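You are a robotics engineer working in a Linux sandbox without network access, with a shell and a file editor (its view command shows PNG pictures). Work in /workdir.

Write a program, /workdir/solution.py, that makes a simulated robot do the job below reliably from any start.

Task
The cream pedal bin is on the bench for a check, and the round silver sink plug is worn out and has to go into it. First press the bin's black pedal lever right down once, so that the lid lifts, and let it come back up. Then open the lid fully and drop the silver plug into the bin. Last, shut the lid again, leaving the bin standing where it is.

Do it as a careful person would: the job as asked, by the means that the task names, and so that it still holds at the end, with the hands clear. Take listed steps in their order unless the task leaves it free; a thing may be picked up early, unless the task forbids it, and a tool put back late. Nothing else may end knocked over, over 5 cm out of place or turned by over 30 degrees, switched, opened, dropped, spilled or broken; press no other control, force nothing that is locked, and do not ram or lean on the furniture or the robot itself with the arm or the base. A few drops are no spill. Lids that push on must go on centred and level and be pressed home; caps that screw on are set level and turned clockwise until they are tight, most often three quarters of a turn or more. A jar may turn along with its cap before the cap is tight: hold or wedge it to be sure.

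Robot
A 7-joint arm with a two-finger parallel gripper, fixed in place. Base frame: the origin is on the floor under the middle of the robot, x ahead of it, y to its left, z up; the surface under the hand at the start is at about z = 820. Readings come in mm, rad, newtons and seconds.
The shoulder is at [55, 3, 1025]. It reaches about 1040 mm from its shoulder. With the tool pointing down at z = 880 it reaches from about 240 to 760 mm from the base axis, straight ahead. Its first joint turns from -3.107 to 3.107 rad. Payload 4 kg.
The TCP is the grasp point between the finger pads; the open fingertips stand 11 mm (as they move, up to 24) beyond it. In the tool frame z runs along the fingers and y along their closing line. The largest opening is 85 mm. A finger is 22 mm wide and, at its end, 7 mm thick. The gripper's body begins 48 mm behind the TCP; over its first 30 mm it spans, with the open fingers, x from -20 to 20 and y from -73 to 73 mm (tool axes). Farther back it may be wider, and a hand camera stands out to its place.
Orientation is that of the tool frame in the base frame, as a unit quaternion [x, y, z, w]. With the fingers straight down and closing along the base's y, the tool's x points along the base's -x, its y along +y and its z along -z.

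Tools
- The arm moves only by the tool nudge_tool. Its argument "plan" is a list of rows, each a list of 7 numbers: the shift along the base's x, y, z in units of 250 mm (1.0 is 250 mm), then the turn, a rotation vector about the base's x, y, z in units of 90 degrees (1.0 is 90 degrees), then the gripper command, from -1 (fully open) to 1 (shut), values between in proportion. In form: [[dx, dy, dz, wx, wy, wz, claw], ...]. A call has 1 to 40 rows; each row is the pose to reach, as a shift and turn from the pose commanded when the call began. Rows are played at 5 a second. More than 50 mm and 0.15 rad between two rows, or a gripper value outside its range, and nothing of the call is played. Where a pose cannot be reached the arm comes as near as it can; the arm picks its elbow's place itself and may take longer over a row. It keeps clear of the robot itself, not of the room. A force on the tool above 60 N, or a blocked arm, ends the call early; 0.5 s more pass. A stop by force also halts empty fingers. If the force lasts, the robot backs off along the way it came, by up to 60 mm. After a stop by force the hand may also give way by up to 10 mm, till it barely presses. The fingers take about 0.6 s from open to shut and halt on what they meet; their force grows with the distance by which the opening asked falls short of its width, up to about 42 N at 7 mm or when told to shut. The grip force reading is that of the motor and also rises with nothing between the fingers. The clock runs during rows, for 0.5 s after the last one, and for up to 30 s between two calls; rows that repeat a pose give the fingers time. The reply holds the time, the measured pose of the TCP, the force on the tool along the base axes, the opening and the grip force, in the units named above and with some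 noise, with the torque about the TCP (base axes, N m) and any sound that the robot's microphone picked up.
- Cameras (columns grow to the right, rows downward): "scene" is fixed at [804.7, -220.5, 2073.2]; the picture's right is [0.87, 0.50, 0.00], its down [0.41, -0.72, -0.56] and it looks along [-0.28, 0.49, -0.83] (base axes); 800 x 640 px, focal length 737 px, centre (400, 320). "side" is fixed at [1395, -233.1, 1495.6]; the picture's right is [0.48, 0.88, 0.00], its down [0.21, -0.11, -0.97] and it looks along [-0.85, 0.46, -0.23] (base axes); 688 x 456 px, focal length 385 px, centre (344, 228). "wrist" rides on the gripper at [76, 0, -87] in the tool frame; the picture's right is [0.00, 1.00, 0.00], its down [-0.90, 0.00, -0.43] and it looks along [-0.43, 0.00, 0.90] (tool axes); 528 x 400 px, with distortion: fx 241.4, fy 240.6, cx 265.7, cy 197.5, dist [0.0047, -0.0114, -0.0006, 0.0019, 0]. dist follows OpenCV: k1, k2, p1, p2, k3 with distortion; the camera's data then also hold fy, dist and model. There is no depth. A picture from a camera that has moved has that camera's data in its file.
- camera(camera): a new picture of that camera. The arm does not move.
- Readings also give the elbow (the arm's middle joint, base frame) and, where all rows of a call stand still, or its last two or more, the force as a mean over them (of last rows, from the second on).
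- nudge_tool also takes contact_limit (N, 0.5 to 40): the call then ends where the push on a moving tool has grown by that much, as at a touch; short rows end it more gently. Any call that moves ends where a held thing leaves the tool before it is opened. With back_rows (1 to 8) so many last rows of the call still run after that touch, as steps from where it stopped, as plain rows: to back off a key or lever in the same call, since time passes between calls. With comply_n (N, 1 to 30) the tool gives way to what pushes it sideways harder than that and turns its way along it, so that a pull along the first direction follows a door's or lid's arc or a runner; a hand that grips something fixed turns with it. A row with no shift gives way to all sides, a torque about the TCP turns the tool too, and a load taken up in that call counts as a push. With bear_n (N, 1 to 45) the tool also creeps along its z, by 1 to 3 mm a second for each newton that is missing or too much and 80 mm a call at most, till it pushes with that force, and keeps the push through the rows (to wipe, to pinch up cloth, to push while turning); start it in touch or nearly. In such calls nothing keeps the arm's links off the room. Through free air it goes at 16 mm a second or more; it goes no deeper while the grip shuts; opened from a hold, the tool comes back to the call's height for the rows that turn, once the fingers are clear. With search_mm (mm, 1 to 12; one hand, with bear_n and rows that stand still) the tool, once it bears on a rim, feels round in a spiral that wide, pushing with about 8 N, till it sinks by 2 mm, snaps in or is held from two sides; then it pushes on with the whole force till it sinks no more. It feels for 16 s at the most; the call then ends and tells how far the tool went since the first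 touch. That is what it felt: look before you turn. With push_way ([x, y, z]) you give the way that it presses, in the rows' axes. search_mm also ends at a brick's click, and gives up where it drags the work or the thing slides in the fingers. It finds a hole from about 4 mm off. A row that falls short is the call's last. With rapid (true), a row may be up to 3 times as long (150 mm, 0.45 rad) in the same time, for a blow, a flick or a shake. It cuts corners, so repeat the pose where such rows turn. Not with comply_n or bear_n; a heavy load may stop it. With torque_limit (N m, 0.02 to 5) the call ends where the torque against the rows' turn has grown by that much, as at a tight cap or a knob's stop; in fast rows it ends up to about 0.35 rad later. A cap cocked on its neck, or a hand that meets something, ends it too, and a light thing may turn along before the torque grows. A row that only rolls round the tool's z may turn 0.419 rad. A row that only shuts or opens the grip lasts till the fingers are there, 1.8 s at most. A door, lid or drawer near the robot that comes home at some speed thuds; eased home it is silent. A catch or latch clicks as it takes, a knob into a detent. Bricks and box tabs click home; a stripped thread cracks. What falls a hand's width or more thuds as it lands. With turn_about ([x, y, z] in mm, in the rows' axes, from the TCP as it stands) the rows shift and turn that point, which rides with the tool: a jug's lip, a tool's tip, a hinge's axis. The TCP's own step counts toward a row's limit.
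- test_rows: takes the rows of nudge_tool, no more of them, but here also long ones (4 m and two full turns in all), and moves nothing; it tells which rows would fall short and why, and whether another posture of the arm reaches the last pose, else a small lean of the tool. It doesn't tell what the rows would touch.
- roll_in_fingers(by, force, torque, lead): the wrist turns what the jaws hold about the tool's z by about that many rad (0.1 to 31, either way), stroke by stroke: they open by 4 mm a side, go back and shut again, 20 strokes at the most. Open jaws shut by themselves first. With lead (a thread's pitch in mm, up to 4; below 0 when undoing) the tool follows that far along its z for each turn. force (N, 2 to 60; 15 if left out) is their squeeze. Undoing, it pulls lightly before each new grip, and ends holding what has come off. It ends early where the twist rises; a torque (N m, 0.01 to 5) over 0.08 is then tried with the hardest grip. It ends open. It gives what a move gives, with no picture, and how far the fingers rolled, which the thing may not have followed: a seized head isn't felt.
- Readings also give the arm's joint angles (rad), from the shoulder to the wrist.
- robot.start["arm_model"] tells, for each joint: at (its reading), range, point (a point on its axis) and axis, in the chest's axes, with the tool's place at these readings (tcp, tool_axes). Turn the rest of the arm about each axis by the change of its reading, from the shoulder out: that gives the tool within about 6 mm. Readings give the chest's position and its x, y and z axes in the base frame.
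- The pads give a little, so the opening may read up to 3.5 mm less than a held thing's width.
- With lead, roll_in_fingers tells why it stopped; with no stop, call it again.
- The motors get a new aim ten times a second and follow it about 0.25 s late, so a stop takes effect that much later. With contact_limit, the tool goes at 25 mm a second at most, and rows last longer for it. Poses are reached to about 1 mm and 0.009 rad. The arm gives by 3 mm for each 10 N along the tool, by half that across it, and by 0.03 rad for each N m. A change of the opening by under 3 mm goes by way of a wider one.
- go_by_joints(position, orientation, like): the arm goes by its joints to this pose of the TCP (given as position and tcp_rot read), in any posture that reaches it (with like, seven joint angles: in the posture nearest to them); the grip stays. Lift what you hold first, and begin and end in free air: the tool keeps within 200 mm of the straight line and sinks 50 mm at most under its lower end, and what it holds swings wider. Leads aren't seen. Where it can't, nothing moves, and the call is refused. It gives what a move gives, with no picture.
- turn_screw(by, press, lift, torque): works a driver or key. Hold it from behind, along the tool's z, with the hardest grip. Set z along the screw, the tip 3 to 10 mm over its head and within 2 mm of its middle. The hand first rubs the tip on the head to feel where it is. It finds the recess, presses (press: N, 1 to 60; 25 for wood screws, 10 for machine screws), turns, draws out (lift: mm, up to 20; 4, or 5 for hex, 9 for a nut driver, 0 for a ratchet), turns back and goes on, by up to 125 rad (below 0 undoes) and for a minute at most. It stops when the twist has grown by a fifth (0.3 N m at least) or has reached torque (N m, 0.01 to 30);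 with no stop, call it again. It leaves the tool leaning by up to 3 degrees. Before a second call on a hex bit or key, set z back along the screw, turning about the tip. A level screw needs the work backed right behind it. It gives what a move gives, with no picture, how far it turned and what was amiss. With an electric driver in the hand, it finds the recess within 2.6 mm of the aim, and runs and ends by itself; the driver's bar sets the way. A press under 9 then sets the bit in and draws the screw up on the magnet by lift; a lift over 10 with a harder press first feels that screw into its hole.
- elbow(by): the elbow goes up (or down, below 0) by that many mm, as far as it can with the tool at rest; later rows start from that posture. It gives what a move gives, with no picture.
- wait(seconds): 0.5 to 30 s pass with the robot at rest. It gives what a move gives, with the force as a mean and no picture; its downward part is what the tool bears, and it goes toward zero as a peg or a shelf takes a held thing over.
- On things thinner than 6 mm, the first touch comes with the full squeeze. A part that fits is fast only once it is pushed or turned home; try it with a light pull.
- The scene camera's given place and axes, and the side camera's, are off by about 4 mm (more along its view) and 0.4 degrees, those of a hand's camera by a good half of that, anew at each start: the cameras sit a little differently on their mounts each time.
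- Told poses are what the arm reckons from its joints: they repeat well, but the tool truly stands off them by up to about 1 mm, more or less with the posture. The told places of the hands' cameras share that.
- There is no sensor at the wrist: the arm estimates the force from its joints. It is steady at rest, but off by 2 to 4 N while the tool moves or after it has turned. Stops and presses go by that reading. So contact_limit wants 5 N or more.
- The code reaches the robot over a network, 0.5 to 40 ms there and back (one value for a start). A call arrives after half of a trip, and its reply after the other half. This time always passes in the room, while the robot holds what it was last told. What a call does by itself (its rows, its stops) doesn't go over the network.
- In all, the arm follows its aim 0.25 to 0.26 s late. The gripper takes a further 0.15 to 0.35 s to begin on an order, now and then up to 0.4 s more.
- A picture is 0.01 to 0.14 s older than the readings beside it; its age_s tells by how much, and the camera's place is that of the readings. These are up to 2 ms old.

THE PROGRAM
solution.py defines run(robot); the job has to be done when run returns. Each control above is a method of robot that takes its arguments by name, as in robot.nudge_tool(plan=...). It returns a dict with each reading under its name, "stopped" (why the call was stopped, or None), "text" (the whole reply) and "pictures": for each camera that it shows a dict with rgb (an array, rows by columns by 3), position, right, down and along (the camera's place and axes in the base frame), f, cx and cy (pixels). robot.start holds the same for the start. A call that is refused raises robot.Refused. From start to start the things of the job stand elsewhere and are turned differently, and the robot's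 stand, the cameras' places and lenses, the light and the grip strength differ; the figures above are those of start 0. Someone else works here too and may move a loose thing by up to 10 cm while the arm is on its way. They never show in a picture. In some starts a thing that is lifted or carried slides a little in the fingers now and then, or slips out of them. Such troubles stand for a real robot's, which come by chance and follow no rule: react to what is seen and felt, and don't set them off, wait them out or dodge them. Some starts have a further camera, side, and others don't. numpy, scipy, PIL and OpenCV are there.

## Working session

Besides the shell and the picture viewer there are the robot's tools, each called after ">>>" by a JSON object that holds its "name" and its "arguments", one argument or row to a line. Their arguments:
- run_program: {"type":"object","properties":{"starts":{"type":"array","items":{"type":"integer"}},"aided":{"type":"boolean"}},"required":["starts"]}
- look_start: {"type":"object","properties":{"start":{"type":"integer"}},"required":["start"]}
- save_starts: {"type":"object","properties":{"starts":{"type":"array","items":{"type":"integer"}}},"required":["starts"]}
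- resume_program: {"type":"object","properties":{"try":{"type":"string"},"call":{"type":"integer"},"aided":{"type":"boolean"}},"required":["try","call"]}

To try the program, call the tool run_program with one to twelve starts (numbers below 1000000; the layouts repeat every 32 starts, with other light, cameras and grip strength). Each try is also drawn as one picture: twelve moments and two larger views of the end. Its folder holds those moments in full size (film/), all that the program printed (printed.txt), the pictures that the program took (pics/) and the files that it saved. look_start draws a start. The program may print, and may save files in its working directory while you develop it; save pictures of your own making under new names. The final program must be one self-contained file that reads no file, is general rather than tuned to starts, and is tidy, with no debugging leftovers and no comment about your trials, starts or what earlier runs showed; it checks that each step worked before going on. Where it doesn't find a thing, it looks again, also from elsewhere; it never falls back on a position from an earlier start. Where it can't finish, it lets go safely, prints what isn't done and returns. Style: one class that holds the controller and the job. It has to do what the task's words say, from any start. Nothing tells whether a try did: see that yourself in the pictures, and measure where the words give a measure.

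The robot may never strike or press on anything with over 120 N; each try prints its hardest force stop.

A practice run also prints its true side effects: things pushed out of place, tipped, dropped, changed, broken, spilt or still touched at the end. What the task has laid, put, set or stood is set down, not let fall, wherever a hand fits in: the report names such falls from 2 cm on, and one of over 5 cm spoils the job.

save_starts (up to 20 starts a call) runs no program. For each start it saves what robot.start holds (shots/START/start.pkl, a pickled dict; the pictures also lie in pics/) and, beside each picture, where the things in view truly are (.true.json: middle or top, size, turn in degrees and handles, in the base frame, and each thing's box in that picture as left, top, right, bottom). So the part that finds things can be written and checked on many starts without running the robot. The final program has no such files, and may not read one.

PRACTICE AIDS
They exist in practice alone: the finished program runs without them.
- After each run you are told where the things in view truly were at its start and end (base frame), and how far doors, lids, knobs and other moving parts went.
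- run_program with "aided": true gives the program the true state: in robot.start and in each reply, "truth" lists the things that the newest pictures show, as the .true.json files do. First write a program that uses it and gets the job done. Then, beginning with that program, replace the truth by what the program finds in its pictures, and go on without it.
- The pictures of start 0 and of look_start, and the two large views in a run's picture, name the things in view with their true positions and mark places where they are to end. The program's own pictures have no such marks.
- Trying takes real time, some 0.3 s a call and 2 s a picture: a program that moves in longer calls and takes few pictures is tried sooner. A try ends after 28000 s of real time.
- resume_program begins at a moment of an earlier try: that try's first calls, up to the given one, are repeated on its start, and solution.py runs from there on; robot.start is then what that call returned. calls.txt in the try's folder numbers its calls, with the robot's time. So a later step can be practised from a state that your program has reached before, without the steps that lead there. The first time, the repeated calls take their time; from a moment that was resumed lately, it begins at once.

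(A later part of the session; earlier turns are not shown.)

>>> {"name": "run_program", "arguments": {
  "starts": [5024,5027,5030,5033,5036,5039,5042,5045,5048,5051,5054,5055]
}}

```text
start 5024: the program ran to its end; ended at 164 s after 73 calls; force stops 0; side effects: none; picture: runs/039_start5024/film.png
truly, at the start (base frame, mm): pedal middle [663.0, 73.0, 859.0], turned to -0.0 degrees (shut 0.0, open 6.0); pedal bin lid middle [681.0, 221.0, 1183.0], turned to -0.0 degrees (shut 0.0, open 94.0); plug middle [502.0, 639.0, 833.0], turned -146.0 degrees; pedal bin middle [681.0, 222.0, 992.0], turned -7.0 degrees; weed killer sachet middle [655.0, -109.0, 823.0], turned 13.0 degrees; sponge middle [650.0, -234.0, 836.0]
truly, at the end (base frame, mm): pedal middle [663.0, 73.0, 859.0], turned to -0.0 degrees (shut 0.0, open 6.0); pedal bin lid middle [681.0, 221.0, 1183.0], turned to -0.0 degrees (shut 0.0, open 94.0); plug middle [675.0, 220.0, 857.0], turned 175.0 degrees; pedal bin middle [681.0, 222.0, 992.0], turned -7.0 degrees
truly, parts that move: pedal turns from 0 (shut) to 6 (open) degrees: -0 at the start, -0 to 6.5 on the way, -0 at the end; pedal bin lid turns from 0 (shut) to 94 (open) degrees: -0 at the start, -0 to 94 on the way, -0 at the end; spares drawer slides from 0 (shut) to 340 (open) mm: 0 at the start, 0 to 0 on the way, 0 at the end; tool drawer slides from 0 (shut) to 340 (open) mm: 0 at the start, 0 to 0 on the way, 0 at the end; emergency stop slides from 0 (shut) to 8 (open) mm: 0 at the start, 0 to 0 on the way, 0 at the end; check scale tare button slides from 0 (shut) to 2 (open) mm: -0 at the start, -0 to -0 on the way, -0 at the end; belt start button slides from 0 (shut) to 4 (open) mm: -0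 at the start, -0 to -0 on the way, -0 at the end; belt direction switch turns from 0 (shut) to 60 (open) degrees: 0 at the start, 0 to 0 on the way, 0 at the end
Done.

start 5027: the program ran to its end; ended at 231 s after 117 calls; force stops 0; side effects: none; picture: runs/039_start5027/film.png
truly, at the start (base frame, mm): pedal middle [774.0, -33.0, 859.0], turned to -0.0 degrees (shut 0.0, open 6.0); pedal bin lid middle [802.0, -179.0, 1183.0], turned to -0.0 degrees (shut 0.0, open 94.0); plug middle [455.0, 154.0, 833.0], turned -93.0 degrees; pedal bin middle [802.0, -180.0, 992.0], turned -169.0 degrees
truly, at the end (base frame, mm): pedal middle [775.0, -33.0, 859.0], turned to -0.0 degrees (shut 0.0, open 6.0); pedal bin lid middle [802.0, -179.0, 1183.0], turned to -0.0 degrees (shut 0.0, open 94.0); plug middle [800.0, -178.0, 857.0], turned -118.0 degrees; pedal bin middle [802.0, -180.0, 992.0], turned -169.0 degrees
truly, parts that move: pedal turns from 0 (shut) to 6 (open) degrees: -0 at the start, -0 to 6.5 on the way, -0 at the end; pedal bin lid turns from 0 (shut) to 94 (open) degrees: -0 at the start, -0 to 94 on the way, -0 at the end; spares drawer slides from 0 (shut) to 340 (open) mm: 0 at the start, 0 to 0 on the way, 0 at the end; check scale tare button slides from 0 (shut) to 2 (open) mm: -0 at the start, -0 to -0 on the way, -0 at the end; emergency stop slides from 0 (shut) to 8 (open) mm: 0 at the start, 0 to 0 on the way, 0 at the end; belt stop button slides from 0 (shut) to 4 (open) mm: -0 at the start, -0 to -0 on the way, -0 at the end; belt direction switch turns from 0 (shut) to 60 (open) degrees: 0 at the start, 0 to 0 on the way, 0 at the end
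Done.

start 5030: the program ran to its end; ended at 227 s after 118 calls; force stops 0; side effects: none; picture: runs/039_start5030/film.png
truly, at the start (base frame, mm): pedal middle [625.0, -12.0, 859.0], turned to -0.0 degrees (shut 0.0, open 6.0); pedal bin lid middle [763.0, -69.0, 1183.0], turned to -0.0 degrees (shut 0.0, open 94.0); plug middle [376.0, 269.0, 833.0], turned -33.0 degrees; pedal bin middle [764.0, -69.0, 992.0], turned -112.0 degrees
truly, at the end (base frame, mm): pedal middle [625.0, -12.0, 859.0], turned to -0.0 degrees (shut 0.0, open 6.0); pedal bin lid middle [763.0, -69.0, 1183.0], turned to -0.0 degrees (shut 0.0, open 94.0); plug middle [687.0, -94.0, 857.0], turned 153.0 degrees; pedal bin middle [764.0, -69.0, 992.0], turned -113.0 degrees
truly, parts that move: pedal turns from 0 (shut) to 6 (open) degrees: -0 at the start, -0 to 6.5 on the way, -0 at the end; pedal bin lid turns from 0 (shut) to 94 (open) degrees: -0 at the start, -0 to 94 on the way, -0 at the end; spares drawer slides from 0 (shut) to 340 (open) mm: 0 at the start, 0 to 0 on the way, 0 at the end
Done.

start 5033: the program ran to its end; ended at 179 s after 82 calls; force stops 0; side effects: none; picture: runs/039_start5033/film.png
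truly, at the start (base frame, mm): pedal middle [671.0, 41.0, 859.0], turned to -0.0 degrees (shut 0.0, open 6.0); pedal bin lid middle [728.0, 179.0, 1183.0], turned to -0.0 degrees (shut 0.0, open 94.0); plug middle [393.0, 136.0, 833.0], turned 30.0 degrees; pedal bin middle [728.0, 180.0, 992.0], turned -22.0 degrees; spares drawer middle [512.0, 168.0, 701.0], slid to 0.0 (shut 0.0, open 340.0)
truly, at the end (base frame, mm): pedal middle [671.0, 41.0, 859.0], turned to -0.0 degrees (shut 0.0, open 6.0); pedal bin lid middle [728.0, 179.0, 1183.0], turned to -0.0 degrees (shut 0.0, open 94.0); plug middle [729.0, 177.0, 857.0], turned 15.0 degrees; pedal bin middle [728.0, 180.0, 992.0], turned -22.0 degrees
truly, parts that move: pedal turns from 0 (shut) to 6 (open) degrees: -0 at the start, -0 to 6.5 on the way, -0 at the end; pedal bin lid turns from 0 (shut) to 94 (open) degrees: -0 at the start, -0 to 94 on the way, -0 at the end; spares drawer slides from 0 (shut) to 340 (open) mm: 0 at the start, 0 to 0 on the way, 0 at the end; tool drawer slides from 0 (shut) to 340 (open) mm: 0 at the start, 0 to 0 on the way, 0 at the end
Done.

start 5036: the program ran to its end; ended at 157 s after 71 calls; force stops 0; side effects: none; picture: runs/039_start5036/film.png
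truly, at the start (base frame, mm): pedal middle [621.0, -169.0, 859.0], turned to -0.0 degrees (shut 0.0, open 6.0); pedal bin lid middle [652.0, -315.0, 1183.0], turned to -0.0 degrees (shut 0.0, open 94.0); plug middle [788.0, 119.0, 833.0], turned -163.0 degrees; pedal bin middle [653.0, -316.0, 992.0], turned -168.0 degrees
truly, at the end (base frame, mm): pedal middle [622.0, -169.0, 859.0], turned to -0.0 degrees (shut 0.0, open 6.0); pedal bin lid middle [652.0, -315.0, 1183.0], turned to -0.0 degrees (shut 0.0, open 94.0); plug middle [649.0, -315.0, 857.0], turned 149.0 degrees; pedal bin middle [653.0, -316.0, 992.0], turned -168.0 degrees
truly, parts that move: pedal turns from 0 (shut) to 6 (open) degrees: -0 at the start, -0 to 6.5 on the way, -0 at the end; pedal bin lid turns from 0 (shut) to 94 (open) degrees: -0 at the start, -0 to 94 on the way, -0 at the end; spares drawer slides from 0 (shut) to 340 (open) mm: 0 at the start, 0 to 0 on the way, 0 at the end; tool drawer slides from 0 (shut) to 340 (open) mm: 0 at the start, 0 to 0 on the way, 0 at the end; check scale tare button slides from 0 (shut) to 2 (open) mm: -0 at the start, -0 to -0 on the way, -0 at the end
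Done.

start 5039: the program ran to its end; ended at 204 s after 104 calls; force stops 0; side effects: none; picture: runs/039_start5039/film.png
truly, at the start (base frame, mm): pedal middle [705.0, -274.0, 859.0], turned to -0.0 degrees (shut 0.0, open 6.0); pedal bin lid middle [793.0, -154.0, 1183.0], turned to -0.0 degrees (shut 0.0, open 94.0); plug middle [667.0, 221.0, 833.0], turned 168.0 degrees; pedal bin middle [794.0, -153.0, 992.0], turned -36.0 degrees
truly, at the end (base frame, mm): pedal middle [706.0, -274.0, 859.0], turned to -0.0 degrees (shut 0.0, open 6.0); pedal bin lid middle [794.0, -154.0, 1183.0], turned to -0.0 degrees (shut 0.0, open 94.0); plug middle [837.0, -82.0, 878.0], turned -40.0 degrees; pedal bin middle [794.0, -153.0, 992.0], turned -36.0 degrees
truly, parts that move: pedal turns from 0 (shut) to 6 (open) degrees: -0 at the start, -0 to 6.5 on the way, -0 at the end; pedal bin lid turns from 0 (shut) to 94 (open) degrees: -0 at the start, -0 to 94 on the way, -0 at the end; tool drawer slides from 0 (shut) to 340 (open) mm: 0 at the start, 0 to 0 on the way, 0 at the end; spares drawer slides from 0 (shut) to 340 (open) mm: 0 at the start, 0 to 0 on the way, 0 at the end; check scale tare button slides from 0 (shut) to 2 (open) mm: -0 at the start, -0 to -0 on the way, -0 at the end; emergency stop slides from 0 (shut) to 8 (open) mm: 0 at the start, 0 to 0 on the way, 0 at the end
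Done.

start 5042: the program ran to its end; ended at 173 s after 81 calls; force stops 0; side effects: none; picture: runs/039_start5042/film.png
truly, at the start (base frame, mm): pedal middle [512.0, 207.0, 859.0], turned to -0.0 degrees (shut 0.0, open 6.0); pedal bin lid middle [637.0, 126.0, 1183.0], turned to -0.0 degrees (shut 0.0, open 94.0); plug middle [443.0, 480.0, 833.0], turned -140.0 degrees; pedal bin middle [638.0, 125.0, 992.0], turned -123.0 degrees; weed killer sachet middle [580.0, -240.0, 823.0], turned 13.0 degrees
truly, at the end (base frame, mm): pedal middle [513.0, 207.0, 859.0], turned to -0.0 degrees (shut 0.0, open 6.0); pedal bin lid middle [637.0, 126.0, 1183.0], turned to -0.0 degrees (shut 0.0, open 94.0); plug middle [632.0, 125.0, 857.0], turned -169.0 degrees; pedal bin middle [638.0, 125.0, 992.0], turned -123.0 degrees
truly, parts that move: pedal turns from 0 (shut) to 6 (open) degrees: -0 at the start, -0 to 6.5 on the way, -0 at the end; pedal bin lid turns from 0 (shut) to 94 (open) degrees: -0 at the start, -0 to 94 on the way, -0 at the end; spares drawer slides from 0 (shut) to 340 (open) mm: 0 at the start, 0 to 0 on the way, 0 at the end; check scale tare button slides from 0 (shut) to 2 (open) mm: -0 at the start, -0 to -0 on the way, -0 at the end
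Done.

start 5045: the program ran to its end; ended at 171 s after 73 calls; force stops 0; side effects: none; picture: runs/039_start5045/film.png
truly, at the start (base frame, mm): pedal middle [425.0, -222.0, 859.0], turned to -0.0 degrees (shut 0.0, open 6.0); pedal bin lid middle [516.0, -340.0, 1183.0], turned to -0.0 degrees (shut 0.0, open 94.0); plug middle [656.0, 31.0, 833.0], turned -94.0 degrees; pedal bin middle [516.0, -341.0, 992.0], turned -142.0 degrees
truly, at the end (base frame, mm): pedal middle [425.0, -222.0, 859.0], turned to -0.0 degrees (shut 0.0, open 6.0); pedal bin lid middle [516.0, -340.0, 1183.0], turned to -0.0 degrees (shut 0.0, open 94.0); plug middle [494.0, -22.0, 837.0], turned -86.0 degrees; pedal bin middle [516.0, -341.0, 992.0], turned -142.0 degrees
truly, parts that move: pedal turns from 0 (shut) to 6 (open) degrees: -0 at the start, -0 to 6.5 on the way, -0 at the end; pedal bin lid turns from 0 (shut) to 94 (open) degrees: -0 at the start, -0 to 94 on the way, -0 at the end; spares drawer slides from 0 (shut) to 340 (open) mm: 0 at the start, 0 to 0 on the way, 0 at the end; check scale tare button slides from 0 (shut) to 2 (open) mm: -0 at the start, -0 to -0 on the way, -0 at the end; emergency stop slides from 0 (shut) to 8 (open) mm: 0 at the start, 0 to 0 on the way, 0 at the end; belt stop button slides from 0 (shut) to 4 (open) mm: -0 at the start, -0 to -0 on the way, -0 at the end
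Done.

start 5048: the program ran to its end; ended at 165 s after 72 calls; force stops 0; side effects: none; picture: runs/039_start5048/film.png
truly, at the start (base frame, mm): pedal middle [639.0, -38.0, 859.0], turned to -0.0 degrees (shut 0.0, open 6.0); pedal bin lid middle [780.0, -87.0, 1183.0], turned to -0.0 degrees (shut 0.0, open 94.0); plug middle [641.0, 202.0, 833.0], turned 99.0 degrees; pedal bin middle [781.0, -87.0, 992.0], turned -109.0 degrees
truly, at the end (base frame, mm): pedal middle [639.0, -38.0, 859.0], turned to -0.0 degrees (shut 0.0, open 6.0); pedal bin lid middle [780.0, -87.0, 1183.0], turned to -0.0 degrees (shut 0.0, open 94.0); plug middle [783.0, -85.0, 857.0], turned 58.0 degrees; pedal bin middle [781.0, -87.0, 992.0], turned -109.0 degrees
truly, parts that move: pedal turns from 0 (shut) to 6 (open) degrees: -0 at the start, -0 to 6.5 on the way, -0 at the end; pedal bin lid turns from 0 (shut) to 94 (open) degrees: -0 at the start, -0 to 94 on the way, -0 at the end; spares drawer slides from 0 (shut) to 340 (open) mm: 0 at the start, 0 to 0 on the way, 0 at the end; check scale tare button slides from 0 (shut) to 2 (open) mm: -0 at the start, -0 to -0 on the way, -0 at the end
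Done.

start 5051: the program ran to its end; ended at 184 s after 82 calls; force stops 0; side effects: none; picture: runs/039_start5051/film.png
truly, at the start (base frame, mm): pedal middle [559.0, 36.0, 859.0], turned to -0.0 degrees (shut 0.0, open 6.0); pedal bin lid middle [704.0, 71.0, 1183.0], turned to -0.0 degrees (shut 0.0, open 94.0); plug middle [264.0, 365.0, 833.0], turned 153.0 degrees; pedal bin middle [705.0, 71.0, 992.0], turned -76.0 degrees; check scale tare button middle [614.0, 275.0, 839.0], slid to -0.0 (shut 0.0, open 2.0); check scale middle [700.0, 330.0, 829.0], turned -90.0 degrees
truly, at the end (base frame, mm): pedal middle [559.0, 36.0, 859.0], turned to -0.0 degrees (shut 0.0, open 6.0); pedal bin lid middle [704.0, 71.0, 1183.0], turned to -0.0 degrees (shut 0.0, open 94.0); plug middle [700.0, 67.0, 857.0], turned 118.0 degrees; pedal bin middle [705.0, 71.0, 992.0], turned -77.0 degrees
truly, parts that move: pedal turns from 0 (shut) to 6 (open) degrees: -0 at the start, -0 to 6.5 on the way, -0 at the end; pedal bin lid turns from 0 (shut) to 94 (open) degrees: -0 at the start, -0 to 94 on the way, -0 at the end; check scale tare button slides from 0 (shut) to 2 (open) mm: -0 at the start, -0 to -0 on the way, -0 at the end; spares drawer slides from 0 (shut) to 340 (open) mm: 0 at the start, 0 to 0 on the way, 0 at the end; emergency stop slides from 0 (shut) to 8 (open) mm: 0 at the start, 0 to 0 on the way, 0 at the end; belt stop button slides from 0 (shut) to 4 (open) mm: -0 at the start, -0 to -0 on the way, -0 at the end
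Done.

start 5054: the program ran to its end; ended at 180 s after 83 calls; force stops 0; side effects: none; picture: runs/039_start5054/film.png
truly, at the start (base frame, mm): pedal middle [429.0, -421.0, 859.0], turned to -0.0 degrees (shut 0.0, open 6.0); pedal bin lid middle [578.0, -424.0, 1183.0], turned to -0.0 degrees (shut 0.0, open 94.0); plug middle [551.0, -110.0, 833.0], turned -9.0 degrees; pedal bin middle [579.0, -424.0, 992.0], turned -91.0 degrees
truly, at the end (base frame, mm): pedal middle [429.0, -421.0, 859.0], turned to -0.0 degrees (shut 0.0, open 6.0); pedal bin lid middle [578.0, -424.0, 1183.0], turned to -0.0 degrees (shut 0.0, open 94.0); plug middle [580.0, -426.0, 857.0], turned -33.0 degrees; pedal bin middle [579.0, -424.0, 992.0], turned -91.0 degrees
truly, parts that move: pedal turns from 0 (shut) to 6 (open) degrees: -0 at the start, -0 to 6.5 on the way, -0 at the end; pedal bin lid turns from 0 (shut) to 94 (open) degrees: -0 at the start, -0 to 94 on the way, -0 at the end; tool drawer slides from 0 (shut) to 340 (open) mm: 0 at the start, 0 to 0 on the way, 0 at the end; A-marked end flap turns from 0 (shut) to 150 (open) degrees: 110 at the start, 110 to 110 on the way, 110 at the end; spares drawer slides from 0 (shut) to 340 (open) mm: 0 at the start, 0 to 0 on the way, 0 at the end; check scale tare button slides from 0 (shut) to 2 (open) mm: -0 at the start, -0 to -0 on the way, -0 at the end
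Done.

start 5055: the program ran to its end; ended at 177 s after 74 calls; force stops 0; side effects: none; picture: runs/039_start5055/film.png
truly, at the start (base frame, mm): pedal middle [346.0, 442.0, 859.0], turned to -0.0 degrees (shut 0.0, open 6.0); pedal bin lid middle [409.0, 577.0, 1183.0], turned to -0.0 degrees (shut 0.0, open 94.0); plug middle [184.0, 731.0, 833.0], turned -35.0 degrees; pedal bin middle [409.0, 578.0, 992.0], turned -25.0 degrees
truly, at the end (base frame, mm): pedal middle [346.0, 442.0, 859.0], turned to -0.0 degrees (shut 0.0, open 6.0); pedal bin lid middle [409.0, 577.0, 1183.0], turned to -0.0 degrees (shut 0.0, open 94.0); plug middle [405.0, 564.0, 857.0], turned -48.0 degrees; pedal bin middle [410.0, 578.0, 992.0], turned -25.0 degrees
truly, parts that move: pedal turns from 0 (shut) to 6 (open) degrees: -0 at the start, -0 to 6.5 on the way, -0 at the end; pedal bin lid turns from 0 (shut) to 94 (open) degrees: -0 at the start, -0 to 94 on the way, -0 at the end; spares drawer slides from 0 (shut) to 340 (open) mm: 0 at the start, 0 to 0 on the way, 0 at the end; tool drawer slides from 0 (shut) to 340 (open) mm: 0 at the start, 0 to 0 on the way, 0 at the end; check scale tare button slides from 0 (shut) to 2 (open) mm: -0 at the start, -0 to -0 on the way, -0 at the end
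Done.
```

```bash
cd /workdir && sed -n 315,600p solution.py
```

```text
    def rank(self, paths, costs, lids, start=None, fingers=False):
        """Rank tool paths by cost and by how freely the arm follows them from end to end.

        Gives (index of the path, its postures), best first.
        """
        wrists = paths[..., :3, 3] - self.limbs[2] * paths[..., :3, 2]
        spans = np.linalg.norm(wrists - self.shoulder, axis=-1)
        index = np.flatnonzero(spans.max(axis=1) < self.limbs[:2].sum() - 4)
        if not len(index):
            return []
        if start is None:
            joints = self.postures(paths[index, 0])
            index, joints = np.repeat(index, joints.shape[1]), joints.reshape(-1, 7)
        else:
            joints = np.tile(start, (len(index), 1))
        trails, worst = np.zeros((len(index), 0, 7)), np.zeros(len(index))
        for k, lid in enumerate(np.broadcast_to(lids, paths.shape[1])):
            joints, there = self.reach(joints, paths[index, k])
            room, gap = self.joint_room(joints), self.clearance(joints, lid, fingers)
            strain = (8 * np.maximum(0.6 - room, 0) ** 2 + (np.maximum(55 - gap, 0) / 30) ** 2
                      + 8 * np.maximum(0.35 - joints[:, 1], 0) ** 2
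                      + 3 * np.maximum(0.35 - abs(joints[:, 5]), 0) ** 2)
            keep = there & (room > 0.08) & (gap > 8)
            trails = np.concatenate([trails, joints[:, None]], axis=1)[keep]
            index, joints, worst = index[keep], joints[keep], np.maximum(worst, strain)[keep]
            if not len(index):
                return []
        steps = abs(np.diff(trails, axis=1)).max(axis=2)
        total = (np.asarray(costs)[index] + worst + 0.1 * steps.sum(axis=1)
                 + steps.max(axis=1, initial=0) ** 2 + 0.1 * abs(trails[:, :, 2]).mean(axis=1)
                 + 0.04 * abs(trails[:, 0] - self.joints()).sum(axis=1))
        return [(index[i], trails[i]) for i in np.argsort(total)[:200]]

    def route(self, goal, seed):
        """A short, clear way through joint space from the present posture to goal.

        The search sets out from the direct way and from ways with the upper arm raised.
        """
        rng = np.random.default_rng(seed)
        ways = np.tile(np.linspace(self.joints(), goal, 4), (200, 1, 1))
        raised = ways[100:, [0, 3]]
        raised[..., 1] *= rng.uniform(0, 1, (100, 1)) ** 2
        ways[100:, 1:3] = raised
        for scale in (0.5, 0.7, 0.5, 0.3, 0.3, 0.2, 0.1):
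            ways[1:, 1:3] += rng.uniform(0, scale, (199, 1, 1)) * (
                rng.normal(size=(199, 1, 7)) + rng.normal(size=(199, 2, 7)))
            ways[:, 1:3] = np.clip(ways[:, 1:3], self.low + 0.1, self.high - 0.1)
            trails = np.linspace(ways[:, :-1], ways[:, 1:], 12, axis=2).reshape(200, -1, 7)
            gaps = self.clearance(trails, self.lid, floor=BENCH + 70)
            ramp = 8.0 * np.arange(gaps.shape[1])
            wanted = np.minimum(70, np.minimum(gaps[0, 0] + ramp, gaps[0, -1] + ramp[::-1]))
            tips = self.forward(trails)[0][..., :3, 3]
            lack = np.maximum(wanted - gaps, 0).max(axis=1)
            cost = (lack / 10 + (lack / 25) ** 2
                    + np.linalg.norm(np.diff(ways, axis=1), axis=2).sum(axis=1)
                    + np.linalg.norm(np.diff(tips, axis=1), axis=2).sum(axis=1) / 400)
            ways[:], gaps = ways[np.argmin(cost)], gaps[np.argmin(cost)]
        return ways[0] if gaps.min() > min(25, gaps[0] - 5, gaps[-1] - 5) else None

    # ---------------------------------------------------------------- motion

    def measured(self):
        axes = Rotation.from_quat(self.reading["tcp_rot"]).as_matrix()
        return pose(np.array(self.reading["position"]), axes[:, 2], axes[:, 0])

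    def joints(self):
        return np.array(self.reading["joint angles"])

    def note(self, reading):
        self.reading = reading
        self.heard += str(reading.get("heard") or "")

    @staticmethod
    def blend(start, goal, count):
        """So many evenly spaced poses on the straight way from start to goal."""
        share = np.arange(1, count + 1)[:, None] / count
        axes = Rotation.from_rotvec(share * turn_between(start, goal)).as_matrix() @ start[:3, :3]
        return pose(start[:3, 3] + share * (goal - start)[:3, 3], axes[..., 2], axes[..., 0])

    def rows(self, poses):
        claw = np.full((len(poses), 1), 1 - 2 * self.opening / OPEN)
        return np.hstack([(poses - self.aim)[:, :3, 3] / 250,
                          turn_between(self.aim, poses) / (np.pi / 2), claw]).tolist()

    def in_reach(self, goals):
        """Whether the robot itself expects to reach these poses in turn."""
        try:
            return "fall short" not in self.robot.test_rows(plan=self.rows(goals))["text"]
        except self.robot.Refused:
            return False

    def move(self, goals, speed=150, slack=6, **limits):
        """Go through the goals on straight lines. False if the tool was stopped or fell short."""
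        poses = [self.aim]
        for goal in np.reshape(goals, (-1, 4, 4)):
            count = max(np.linalg.norm((goal - poses[-1])[:3, 3]) / (speed / 5),
                        np.linalg.norm(turn_between(poses[-1], goal)) / 0.12, 1)
            poses.extend(self.blend(poses[-1], goal, np.ceil(count)))
        poses = np.array(poses[1:] + 2 * poses[-1:])
        for part in np.array_split(poses, np.ceil(len(poses) / 40)):
            self.note(self.robot.nudge_tool(plan=self.rows(part), **limits))
            self.aim = part[-1]
            short = np.linalg.norm((self.aim - self.measured())[:3, 3]) > slack
            if self.reading["stopped"] or short or "short" in self.reading["text"]:
                self.aim = self.measured()
                return False
        return True

    def grip(self, opening):
        if opening != self.opening:
            self.opening = opening
            self.note(self.robot.nudge_tool(plan=self.rows(np.array([self.aim] * 5))))

    def holding(self):
        return self.opening == SHUT and self.reading["width"] > 3

    def slipped(self):
        return self.opening == SHUT and not self.holding()

    def hop(self, goal, splits=5):
        """Go straight through joint space, in pieces small enough for the robot to accept."""
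        trail = np.linspace(self.joints(), goal, 9)
        tools = self.forward(trail)[0]
        tips = tools[:, :3, 3]
        if np.linalg.norm(tips - np.linspace(tips[0], tips[-1], 9), axis=1).max() < 80:
            try:
                self.note(self.robot.go_by_joints(
                    position=tips[-1].tolist(), like=goal.tolist(),
                    orientation=Rotation.from_matrix(tools[-1, :3, :3]).as_quat().tolist()))
            except self.robot.Refused:
                if not splits:
                    return self.move(tools[1:])
            else:
                self.aim = self.measured() if self.reading["stopped"] else tools[-1]
                return not self.reading["stopped"] and abs(self.joints() - goal).max() < 0.3
        return splits > 0 and self.hop(trail[4], splits - 1) and self.hop(goal, splits - 1)

    def travel(self, goal):
        """Go to a posture through free air."""
        for seed in range(3):
            way = None if self.slipped() else self.route(goal, seed)
            if way is not None and all(self.hop(posture) for posture in way[1:]):
                return True
        return False

    def begin(self, paths, costs, lids, fingers=False):
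        """Go to the start of the best path that the arm can follow, and give its index.

        Places from which the hand's camera has looked in vain are the last choice.
        """
        for hand in self.vain_looks:
            costs = costs + 3 * (np.linalg.norm((paths[:, 0] - hand) @ HAND_CAMERA, axis=1) < 50)
        tried = []
        for index, trail in self.rank(paths, costs, lids, fingers=fingers):
            if any(abs(trail - other).max() < 0.5 for other in tried):
                continue
            if self.travel(trail[0]) and self.in_reach(paths[index]):
                return index
            tried.append(trail)
            if len(tried) == 5 or self.slipped():
                break
        return None


    # ---------------------------------------------------------------- matching models to pictures

    def look(self, camera):
        """A new, undistorted picture, its projection, and the depth at which the arm hides it."""
        if camera == "wrist":
            self.grip(OPEN)
            self.note(self.robot.wait(seconds=0.5))
        picture = self.robot.camera(camera=camera)["pictures"][camera]
        focal, centre = picture["f"], np.array([picture["cx"], picture["cy"]]) - 0.5
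        matrix = np.diag([focal, picture.get("fy", focal), 1.0])
        matrix[:2, 2] = centre
        rgb = np.ascontiguousarray(picture["rgb"])
        if "dist" in picture:
            rgb = cv2.undistort(rgb, matrix, np.array(picture["dist"]))
        axes = np.array([picture[name] for name in ("right", "down", "along")])
        eye = picture["position"] + (camera == "wrist") * self.mount_error @ axes
        free = np.zeros(rgb.shape[:2], np.float32)
        free[4:-4, 4:-4] = np.inf
        view = {"rgb": np.float32(rgb / rgb.mean(axis=(0, 1))), "eye": eye, "axes": axes,
                "lens": matrix @ np.column_stack([axes, -axes @ eye]), "focal": focal,
                "free": free, "glare": ndimage.minimum_filter(rgb.min(axis=2), 7) > 243,
                "edges": {}, "on hand": camera == "wrist"}
        if view["on hand"]:
            for side in (1, -1):
                cv2.fillPoly(free, [np.int32(centre + focal * HAND_IN_VIEW * [side, 1])], 0)
        else:
            balls, radii = self.balls(self.joints())
            u, v, depth = self.project(view, balls)
            for i in np.argsort(-depth):
                if depth[i] > 100:
                    size = int(radii[i] * focal / depth[i])
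                    cv2.circle(free, (int(u[i]), int(v[i])), size, float(depth[i]), -1)
        return view

    @staticmethod
    def project(view, points, frames=np.eye(4)):
        """Column, row and depth of points that are given in each of the frames."""
        lens = np.float32(view["lens"] @ frames)
        u, v, depth = np.moveaxis(lens[..., :3] @ np.float32(points.T) + lens[..., 3:], -2, 0)
        return u / np.maximum(depth, 1), v / np.maximum(depth, 1), depth

    def sample(self, view, layer, points, frames=np.eye(4)[None]):
        """The values of a picture layer at points in each frame, and which of them are in sight."""
        u, v, depth = self.project(view, points, frames)
        seen = (depth > 30) & (depth < cv2.remap(view["free"], u, v, cv2.INTER_NEAREST))
        return cv2.remap(layer, u, v, cv2.INTER_LINEAR), seen

    @staticmethod
    def edges(view, tone, blur):
        """Edge vectors, of length 1 on the crest of any clear edge, and where there is no glare.

        Shiny things may be brighter or darker than the ground: their vectors' angles are doubled.
        """
        if (tone, blur) not in view["edges"]:
            layers = [cv2.GaussianBlur(view["rgb"] @ np.float32(mix), (0, 0), blur) * blur / 3
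                      for mix in MIXES[tone]]
            slopes = np.array([cv2.Sobel(layer, -1, 1, 0) + 1j * cv2.Sobel(layer, -1, 0, 1)
                               for layer in layers])
            power = (abs(slopes) ** 2).sum(axis=0)
            field = (slopes * (slopes if tone == "shiny" else abs(slopes))).sum(axis=0)
            field /= np.sqrt(power * ndimage.maximum_filter(power, 4 * blur + 1)) + 0.07 ** 2
            planes = field.real, field.imag, ~view["glare"]
            view["edges"][tone, blur] = np.float32(np.dstack(planes))
        return view["edges"][tone, blur]

    @staticmethod
    def outline(view, model, state):
        """For each part, the visible pieces of its outline: middles, inward angles, lengths."""
        frames, parts = model[0](state), model[1]
        inverses, eye = np.linalg.inv(frames), np.append(view["eye"], 1)
        faces = [solid.equations @ inverses[frame] for solid, frame, _ in parts]
        for (solid, frame, tone), own in zip(parts, faces):
            facing = own @ eye > 0
            face, corner = np.nonzero(facing[:, None] & ~facing[solid.neighbors])
            a, b = (solid.points[solid.simplices[face, (corner + k) % 3]] for k in (1, 2))
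            counts = np.ceil(np.linalg.norm(b - a, axis=1) / 13)
            edge, piece = np.nonzero(np.arange(30) < counts[:, None])
            pieces = ((b - a) / counts[:, None])[edge]
            middles = a[edge] + (piece[:, None] + 0.5) * pieces
            inward = np.cross(pieces, unit(middles - (inverses[frame] @ eye)[:3]))
            inward *= np.sign(dot(inward, solid.points.mean(axis=0) - middles))
            angles = bearing_of(inward @ np.linalg.inv((view["lens"] @ frames[frame])[:, :3]))
            placed = middles @ frames[frame][:, :3].T + frames[frame][:, 3]
            shows = np.ones(len(middles), bool)
            for other in faces:
                if other is not own:
                    start, end = other @ eye, placed @ other.T
                    cut = (start + 0.3) / (start - end + 1e-9)
                    shows &= (np.where(end < start, cut, 0).max(axis=1)
                              > np.where(end > start, cut, 1).min(axis=1))
            if shows.any():
                lengths = np.linalg.norm(inward[shows], axis=1)
                yield frame, tone, middles[shows], angles[shows], lengths

    def on_edges(self, view, tone, blur, middles, angles, frames):
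        """How well pieces of an outline fit the picture's edges, and which are in clear sight."""
        found, seen = self.sample(view, self.edges(view, tone, blur), middles, frames)
        angles = np.float32(2 * angles if tone == "shiny" else angles)
        inward = found[..., 0] * np.cos(angles) + found[..., 1] * np.sin(angles)
        aligned = inward ** 2 / (found[..., 0] ** 2 + found[..., 1] ** 2 + 1e-6)
        return np.maximum(inward, 0) * aligned ** 2 * seen, seen * found[..., 2]

    def scan(self, view, model, state, step, counts):
        """The best match on a grid of states round this one, about step mm apart.

        counts tells how many steps to try each way: in x, y, distance, bearing and tilt.
        """
        outline, frames = list(self.outline(view, model, state)), model[0](state)
        rays = np.vstack([middles @ frames[k][:3, :3].T + frames[k][:3, 3] - view["eye"]
                          for k, _, middles, _, _ in outline] or [UP])
        near = np.percentile(np.linalg.norm(rays, axis=1), 20)
        blur = int(np.clip(round(0.7 * step * view["focal"] / near), 1, 8))
        radius = model[1][0][0].max_bound[0]
        strides = np.diag([1, 1, 0, 1 / radius, 0.6 / radius])
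        strides[2, :3] = UP if view["on hand"] else 2 * unit(rays.mean(axis=0))
        grid = choices(*[range(-n, n + 1) for n in counts]).T[0]
        states = state + step * grid @ strides
        frames = model[0](states)
        matched, length = np.zeros((2, len(states)))
        for frame, tone, middles, angles, lengths in outline:
            fits, clear = self.on_edges(view, tone, blur, middles, angles, frames[frame])
```

```bash
cd /workdir && sed -n 600,865p solution.py
```

```text
            fits, clear = self.on_edges(view, tone, blur, middles, angles, frames[frame])
            if tone == "cream":
                # Where the picture is overexposed, cream looks white.
                white, _ = self.on_edges(view, "white", blur, middles, angles, frames[frame])
                fits = np.maximum(fits, white)
            matched += fits @ lengths
            length += clear @ lengths
        evidence = matched - length * (0.2 + view["on hand"] * (states[:, 2] / 35) ** 2)
        best = np.argmax(evidence - 0.01 * abs(grid).sum(axis=1))
        return {"state": states[best], "evidence": evidence[best], "length": length[best],
                "share": matched[best] / (length[best] + 1)}

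    def search(self, view, model, seeds, step, counts):
        """The best match round each seed, the strongest first."""
        matches = [self.scan(view, model, np.array(seed), step, counts) for seed in seeds]
        return sorted(matches, key=lambda match: -match["evidence"])

    def narrow(self, view, model, state, counts):
        for step in (4, 2, 1, 0.5):
            for _ in range(4):
                match = self.scan(view, model, state, step, counts)
                if np.array_equal(match["state"], state):
                    break
                state = match["state"]
        return match

    # ---------------------------------------------------------------- seeing the bin

    def match_bin(self, view, places, span):
        """Fit the bin, with its lid as last seen, within span of one of the places."""
        seeds = [[*place, 0, bearing_of(self.shoulder[:2] - place) if self.bin is None
                  else self.bin[2], self.lid] for place in places]
        matches = []
        for match in self.search(view, BIN, seeds, 8, [span // 8, span // 8, 0, 0, 0])[:3]:
            turns = match["state"] + np.outer(np.radians(range(0, 360, 9)), [0, 0, 0, 1, 0])
            kept = self.scan(view, BIN, turns[0], 4, [2, 2, 1, 2, 0])
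            match = self.search(view, BIN, turns, 4, [2, 2, 1, 2, 0])[0]
            if self.bin is not None and match["evidence"] < kept["evidence"] + 50:
                match = kept
            matches.append(self.narrow(view, BIN, match["state"], [2, 2, 2, 2, 0]))
        return max(matches, key=lambda match: match["evidence"])

    def find_bin(self):
        """Find the bin from afar, and note the plug before the open lid can hide it.

        Sightings from near by are kept as long as the bin is seen not to have moved.
        """
        grid = choices(range(-1000, 1001, 200), range(-1000, 1001, 200)).T[0]
        places = self.shoulder[:2] + grid[np.linalg.norm(grid, axis=1) < 1100]
        for view in self.views():
            match = self.match_bin(view, places, 104)
            if match["evidence"] > 430:
                place, bearing = match["state"][:3], match["state"][3]
                ray = place + HINGE_Z * UP - view["eye"]
                if not view["on hand"]:
                    place = place - ray * place[2] / ray[2]
                found = np.append(place[:2], bearing)
                if (not self.sightings or bin_shift(found, self.bin) > 45
                        or bin_shift(found, np.append(self.place_afar, self.bin[2])) > 9):
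                    self.bin, self.sightings = found, []
                self.place_afar, self.plug = place[:2], self.plug_afar(view)
                return
        raise RuntimeError("the bin is nowhere to be seen")

    def check_bin(self):
        """Measure the bin from near by, or else from afar. True if its place is known well.

        The bin stands on the bench and stays there, so the sightings from different poses
        also tell by how much the hand's camera sits off its told place.
        """
        view = self.look("wrist")
        match = self.match_bin(view, [self.bin[:2]], 40)
        astray = np.linalg.norm(match["state"][:2] - self.bin[:2]) > 50
        if match["evidence"] < 90 or match["share"] < 0.42 or astray:
            self.vain_looks.append(self.aim)
            self.find_bin()
            return bool(self.sightings)
        # A view that has the tab edge-on and no pedal tells little about the bearing.
        unturned = np.append(match["state"][:3], [self.bin[2], self.lid])
        unturned = self.narrow(view, BIN, unturned, [2, 2, 2, 0, 0])
        if unturned["evidence"] > match["evidence"] - 15:
            match = unturned
        place, bearing = match["state"][:3], match["state"][3]
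        if np.linalg.norm(place[:2] - self.bin[:2]) > 12:
            self.sightings = []
        told = place - self.mount_error @ view["axes"]
        self.sightings = [0.7 * rows for rows in self.sightings]
        self.sightings.append(np.column_stack([np.eye(3, 2), -view["axes"].T, told]))
        rows = np.vstack(self.sightings + [0.4 * np.eye(3, 6, 2)])
        solution = np.linalg.lstsq(rows[:, :5], rows[:, 5], rcond=None)[0]
        self.bin, self.mount_error = np.append(solution[:2], bearing), solution[2:]
        return True

    def lid_is_light(self, view, state):
        """False if it is dark where this state has the lid: that outline is the open mouth's."""
        ring = level(np.linspace(0, 2 * np.pi, 24, endpoint=False))
        face = np.vstack([40 * ring, 70 * ring, 100 * ring]) + [BIN_RADIUS, 0, 8]
        colours, seen = self.sample(view, view["rgb"], face, bin_frames(state[None])[2])
        return not seen.any() or np.median(colours[seen]) > 0.55

    def see_lid(self, cameras):
        """Read the lid's angle from the picture in which the lid stands out best."""
        readings = []
        for camera in cameras:
            view = self.look(camera)
            play = 1 if view["on hand"] else 6
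            seeds = self.bin_state(np.radians(range(0, 97, 6)))
            matches = self.search(view, BIN, seeds, 4, [play, play, 1, 0, 2])
            best = next((m for m in matches if self.lid_is_light(view, m["state"])), matches[-1])
            lead = best["evidence"] - matches[len(matches) // 2]["evidence"]
            match = self.narrow(view, BIN, best["state"], [1, 1, 1, 1, 3])
            if match["share"] > 0.42 and lead > 40:
                readings.append((lead, match["state"][4]))
        if readings:
            angle = max(readings)[1]
            self.lid = 0.0 if angle < np.radians(3) else LID_STOP if angle > np.pi / 2 else angle
        return bool(readings)

    def check_lid(self, cameras):
        if not self.see_lid(cameras):
            self.stand_back()
            if not self.see_lid(["wrist"] + self.fixed_cameras):
                raise RuntimeError("the lid cannot be seen")

    # ---------------------------------------------------------------- seeing the plug

    def silveriness(self, view, places):
        """For each light grey place, the share of the ground round it that is the bench's green."""
        ring = level(np.linspace(0, 2 * np.pi, 16, endpoint=False))
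        colours, seen = self.sample(view, np.log(view["rgb"] + 0.05),
                                    np.vstack([20 * ring, 48 * ring]), pose(places, UP, level(0.0)))
        shows = seen[:, :16].mean(axis=1) > 0.4
        colours[..., ::2] -= colours[..., 1:2]
        colours[~seen & shows[:, None]] = np.nan
        disc = np.nanmedian(colours[:, :16], axis=1)
        on_bench = within(colours[:, 16:] - disc[:, None], GREENER).mean(axis=1)
        return shows * within(disc, SILVER) * on_bench

    def silver_spots(self, view, centre, span):
        """The most silvery places within span of centre."""
        steps = np.arange(-span, span + 1, 12)
        grid = choices(steps, steps, [0]).T[0]
        places = grid[np.linalg.norm(grid, axis=1) <= span] + [*centre[:2], BENCH + 8]
        scores, spots = self.silveriness(view, places), []
        while scores.max() > 0.35 and len(spots) < 30:
            spots.append(places[np.argmax(scores), :2])
            scores[abs(places[:, :2] - spots[-1]).max(axis=1) < 40] = 0
        return spots

    def match_plug(self, view, models, spots, least, flattest, expected=np.inf):
        """The plug's state near one of the spots, or None.

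        models and the least evidence are given for an upright and for an overturned plug;
        flattest is the least ratio of its outline's two axes. At the place where it is expected,
        a weaker outline will do, whatever its colour.
        """
        def faces_camera(state):
            disc = plug_frames(np.array(state))[0]
            return abs(disc[:3, 2] @ unit(disc[:3, 3] - view["eye"])) > flattest

        best, found = 0, None
        for turns, rests in enumerate(([(0, 0)], OVERTURNED)):
            seeds = filter(faces_camera, ([*spot, 0, *rest] for spot in spots for rest in rests))
            for match in self.search(view, models[turns], seeds, 3, [12, 12, 0, 0, 0])[:8]:
                match = self.narrow(view, models[turns], match["state"], [1, 1, 0, turns, turns])
                state, evidence = match["state"], match["evidence"]
                if np.linalg.norm(state[:2] - expected) < 25:
                    plausible = evidence > 0.7 * least[turns]
                else:
                    silver = self.silveriness(view, plug_frames(state[None])[0][:, :3, 3])[0]
                    plausible = evidence > least[turns] and silver > 0.35
                outside = np.linalg.norm(state[:2] - self.bin[:2]) > BIN_RADIUS + 15
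                if plausible and outside and faces_camera(state) and evidence - 20 * turns > best:
                    best, found = evidence - 20 * turns, state
        return found

    def plug_afar(self, view):
        """The plug's state as seen in a view of the bench, or None."""
        spots = self.silver_spots(view, self.shoulder, 1020)
        return self.match_plug(view, 2 * [PLUG_AFAR], spots, (36, 42 if self.handled else 56), 0.4)

    def plug_near(self, plug):
        """The plug's state as the hand's camera sees it from near by, or None."""
        view = self.look("wrist")
        spots = [plug[:2]] + self.silver_spots(view, plug, 180)
        return self.match_plug(view, [PLUG_TOP, PLUG_UNDERSIDE], spots, (55, 85), 0.2, plug[:2])

    def plug_shows_in_bin(self):
        """Whether something bright of the plug's size lies on the bin's black floor."""
        view = self.look("wrist")
        grid = choices(range(-110, 111, 4), range(-110, 111, 4), [0]).T[0]
        floor = grid[np.linalg.norm(grid, axis=1) < 110] + [*self.bin[:2], BENCH + 35]
        rays = view["eye"] - floor
        mouth = floor + rays * (HINGE_Z - floor[:, 2:]) / rays[:, 2:]
        colours, seen = self.sample(view, view["rgb"], floor)
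        seen &= np.linalg.norm(mouth[:, :2] - self.bin[:2], axis=1) < BIN_RADIUS - 15
        grey = colours[seen].mean(axis=1)
        return len(grey) > 0 and 16 * (grey > 2 * np.percentile(grey, 30) + 0.25).sum() > 2000

    # ---------------------------------------------------------------- looking round

    def go_to_lookout(self, bearing, radius, tilt):
        """Raise the hand at about this radius from the robot, tilted out by so many degrees."""
        out, height, lean, turn = choices([0, -80, 80, -160], [1250, 1330, 1410, 1490],
                                          [0, -0.25, 0.25], [0, -0.25, 0.25])
        foot = self.shoulder * [1, 1, 0]
        spots = foot + (radius + out) * level(bearing + turn[:, 0]) + height * UP
        paths = leaning(spots[:, None], 0, np.radians(tilt) + lean, bearing + turn + np.pi, 0)
        costs = abs(out) / 100 + height / 300 + 3 * abs(lean) + 3 * abs(turn)
        self.grip(OPEN)
        return self.begin(paths, costs[:, 0], self.lid, fingers=True) is not None

    def stand_back(self):
        self.go_to_lookout(bearing_of(self.bin[:2] - self.shoulder[:2]), 420, 75)

    def views(self):
        """Views of the bench: first from where the arm is, then from rounds of lookouts."""
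        yield from map(self.look, ["scene", "wrist"] + self.fixed_cameras[1:])
        for radius, tilt, bearings in ((460, 32, (0, 50, -50, -100, 100)), (560, 55, (70, 0, -70)),
                                       (700, 35, (-100, -60, -20, 20, 60, 100))):
            for bearing in np.radians(bearings):
                if self.go_to_lookout(bearing, radius, tilt):
                    yield from map(self.look, ["wrist", "scene"])

    # ---------------------------------------------------------------- the pedal

    def pedal_paths(self):
        """Ways to tread with shut fingers: look from afar, hover, push past the stop."""
        tilt, turn, roll = np.radians(choices(
            [24, 32, 40, 50], [0, -25, 25, -50, 50], range(0, 360, 30)))
        centre = np.append(self.bin[:2], 0) + PEDAL_RADIUS * level(self.bin[2])
        corner = np.sin(tilt) * (11 * abs(np.cos(roll)) + 7 * abs(np.sin(roll)))
        heights = corner + [PEDAL_UP + 25, PEDAL_UP + 20, PEDAL_UP + 12, PEDAL_DOWN]
        backs = self.fingertip(SHUT) + np.array([90, 45, 0, 0])
        paths = leaning(centre + heights[..., None] * UP, backs, tilt, self.bin[2] + turn, roll)
        return paths, (1.5 * tilt + 0.4 * abs(turn) + 0.2 * abs(np.sin(roll)))[:, 0]

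    def line_up(self, make_paths, lids):
        """Go to the start of a path at the bin and check from there where the bin stands."""
        self.grip(OPEN)
        for _ in range(5):
            planned_for = self.bin
            index = self.begin(*make_paths(), lids)
            if index is None:
                self.find_bin()
            elif self.check_bin() and bin_shift(self.bin, planned_for) < 25:
                return make_paths()[0][index]
        raise RuntimeError("the arm finds no way to the bin" if index is None
                           else "the bin cannot be made out from near by")

    def press_pedal(self):
        """Tread the pedal right down and let it up so slowly that the lid comes home softly."""
        for _ in range(3):
            path = self.line_up(self.pedal_paths, self.lid)
            self.grip(SHUT)
            if not self.move(path[:3], 80):
                self.move(path[0], 80)
                continue
            on_stop = self.tread(path[3])
            seen = self.see_lid(self.fixed_cameras)
            lifted = self.lid > np.radians(40 if on_stop else 62) if seen else on_stop
            travel = PEDAL_UP - PEDAL_DOWN
            if self.aim[2, 3] < path[3, 2, 3] + travel - 12:
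                self.move(shifted(path[3], (travel - 12) * UP), 8, slack=20)
                self.move(shifted(path[3], (travel - 2) * UP), 1, slack=20)
            self.move(path[2::-1])
```

```bash
cd /workdir && cat runs/039_start5045/calls.txt | cut -c1-260 | sed -n 35,75p; ls runs/039_start5045/pics runs/039_start5045/film
```

```text
35 90.6 s camera
36 91.1 s camera
37 95.7 s go_by_joints
38 97.3 s go_by_joints
39 99.6 s go_by_joints
40 99.6 s test_rows
41 100.7 s wait
42 100.7 s camera
43 103.7 s nudge_tool
44 104.8 s wait
45 104.8 s camera
46 108.0 s nudge_tool
47 110.7 s nudge_tool
48 112.6 s nudge_tool
49 114.8 s nudge_tool
50 115.2 s test_rows
51 120.8 s nudge_tool
52 122.9 s nudge_tool
53 123.9 s wait
54 123.9 s camera
55 133.6 s go_by_joints
56 136.9 s go_by_joints
57 139.1 s go_by_joints
58 140.9 s go_by_joints
59 142.7 s go_by_joints
60 144.2 s go_by_joints
61 144.2 s test_rows
62 145.2 s wait
63 145.3 s camera
64 148.4 s nudge_tool
65 151.1 s nudge_tool
66 152.6 s nudge_tool
67 159.2 s nudge_tool
68 164.5 s nudge_tool
69 166.2 s nudge_tool
70 167.2 s wait
71 167.3 s camera
72 167.8 s camera
73 171.2 s nudge_tool
runs/039_start5045/film:
00_0s.png
01_10s.png
02_31s.png
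03_41s.png
04_52s.png
05_66s.png
06_84s.png
07_97s.png
08_111s.png
09_134s.png
10_159s.png
11_171s.png

runs/039_start5045/pics:
000_scene.json
000_scene.png
000_side.json
000_side.png
000_wrist.json
000_wrist.png
001_scene.json
001_scene.png
009_wrist.json
009_wrist.png
017_scene.json
017_scene.png
018_side.json
018_side.png
026_scene.json
026_scene.png
027_side.json
027_side.png
036_wrist.json
036_wrist.png
047_wrist.json
047_wrist.png
048_scene.json
048_scene.png
055_wrist.json
055_wrist.png
059_wrist.json
059_wrist.png
070_wrist.json
070_wrist.png
081_wrist.json
081_wrist.png
091_wrist.json
091_wrist.png
092_scene.json
092_scene.png
```

View /workdir/runs/039_start5045/film.png

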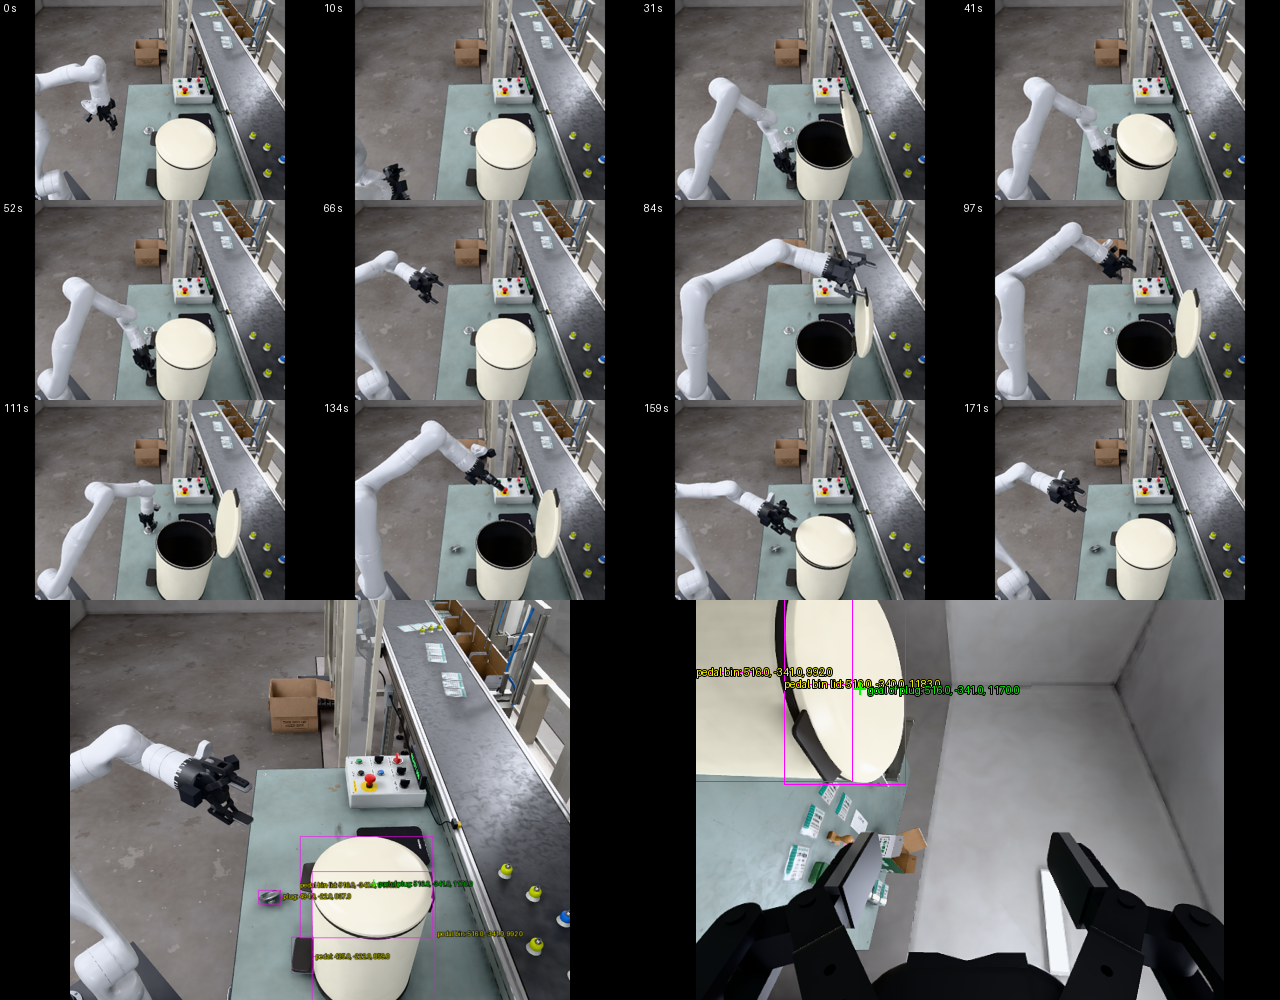

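View /workdir/runs/039_start5045/pics/070_wrist.png

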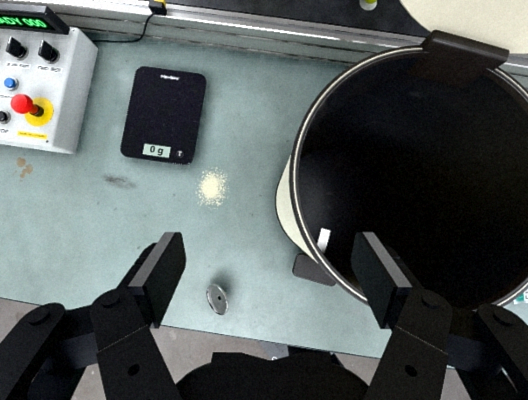

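```bash
cd /workdir && cat runs/039_start5045/pics/070_wrist.json; ls; ls runs/*/p*plug_shows_in_bin.pkl | wc -l; cat mk.sh; ls src
```

```text
{"position": [575.5, -206.6, 1375.1], "right": [-0.5979, -0.8015, -0.0023], "down": [-0.7989, 0.5963, -0.0794], "along": [0.0651, -0.0457, -0.9968], "f": 241.4, "cx": 265.7, "cy": 197.5, "fy": 240.6, "dist": [0.0047, -0.0114, -0.0006, 0.0019, 0], "model": "radial", "age_s": 0.089}base.py
cal.py
crop.py
data.py
dims.json
draw.py
ed.py
exp.py
fake.py
final_v14.py
final_v15.py
final_v16.py
final_v17.py
final_v18.py
lg.sh
mk.sh
mont.py
off.py
off2.py
off3.py
off4.py
off5.py
off_old.py
pics
plugf.npy
pset.py
runs
shots
sm.sh
solution.py
src
src_v12
src_v13
src_v14
src_v15
src_v16
src_v17
src_v18
start0
summ.py
t1.py
t10.py
t11.py
t12.py
t13.py
t14.py
t15.py
t16.py
t17.py
t18.py
t19.py
t2.py
t20.py
t21.py
t22.py
t23.py
t24.py
t25.py
t26.py
t27.py
t28.py
t29.py
t3.py
t30.py
t31.py
t32.py
t33.py
t34.py
t35.py
t36.py
t37.py
t38.py
t39.py
t4.py
t5.py
t6.py
t7.py
t7.txt
t8.py
t9.py
v
vis.py
wset.py
x_drop.py
x_fb.py
x_forced.py
x_relax.py
29
#!/bin/sh
cd /workdir
if [ "$1" = final ]; then cat src/[abcd]_*.py | grep -v '#DEV$' > solution.py; else cat src/[abcd]_*.py src/dev.py "$@" > solution.py; fi
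python -c "import solution"
a_head.py
aided.py
b_arm.py
c_see.py
d_job.py
dev.py
```

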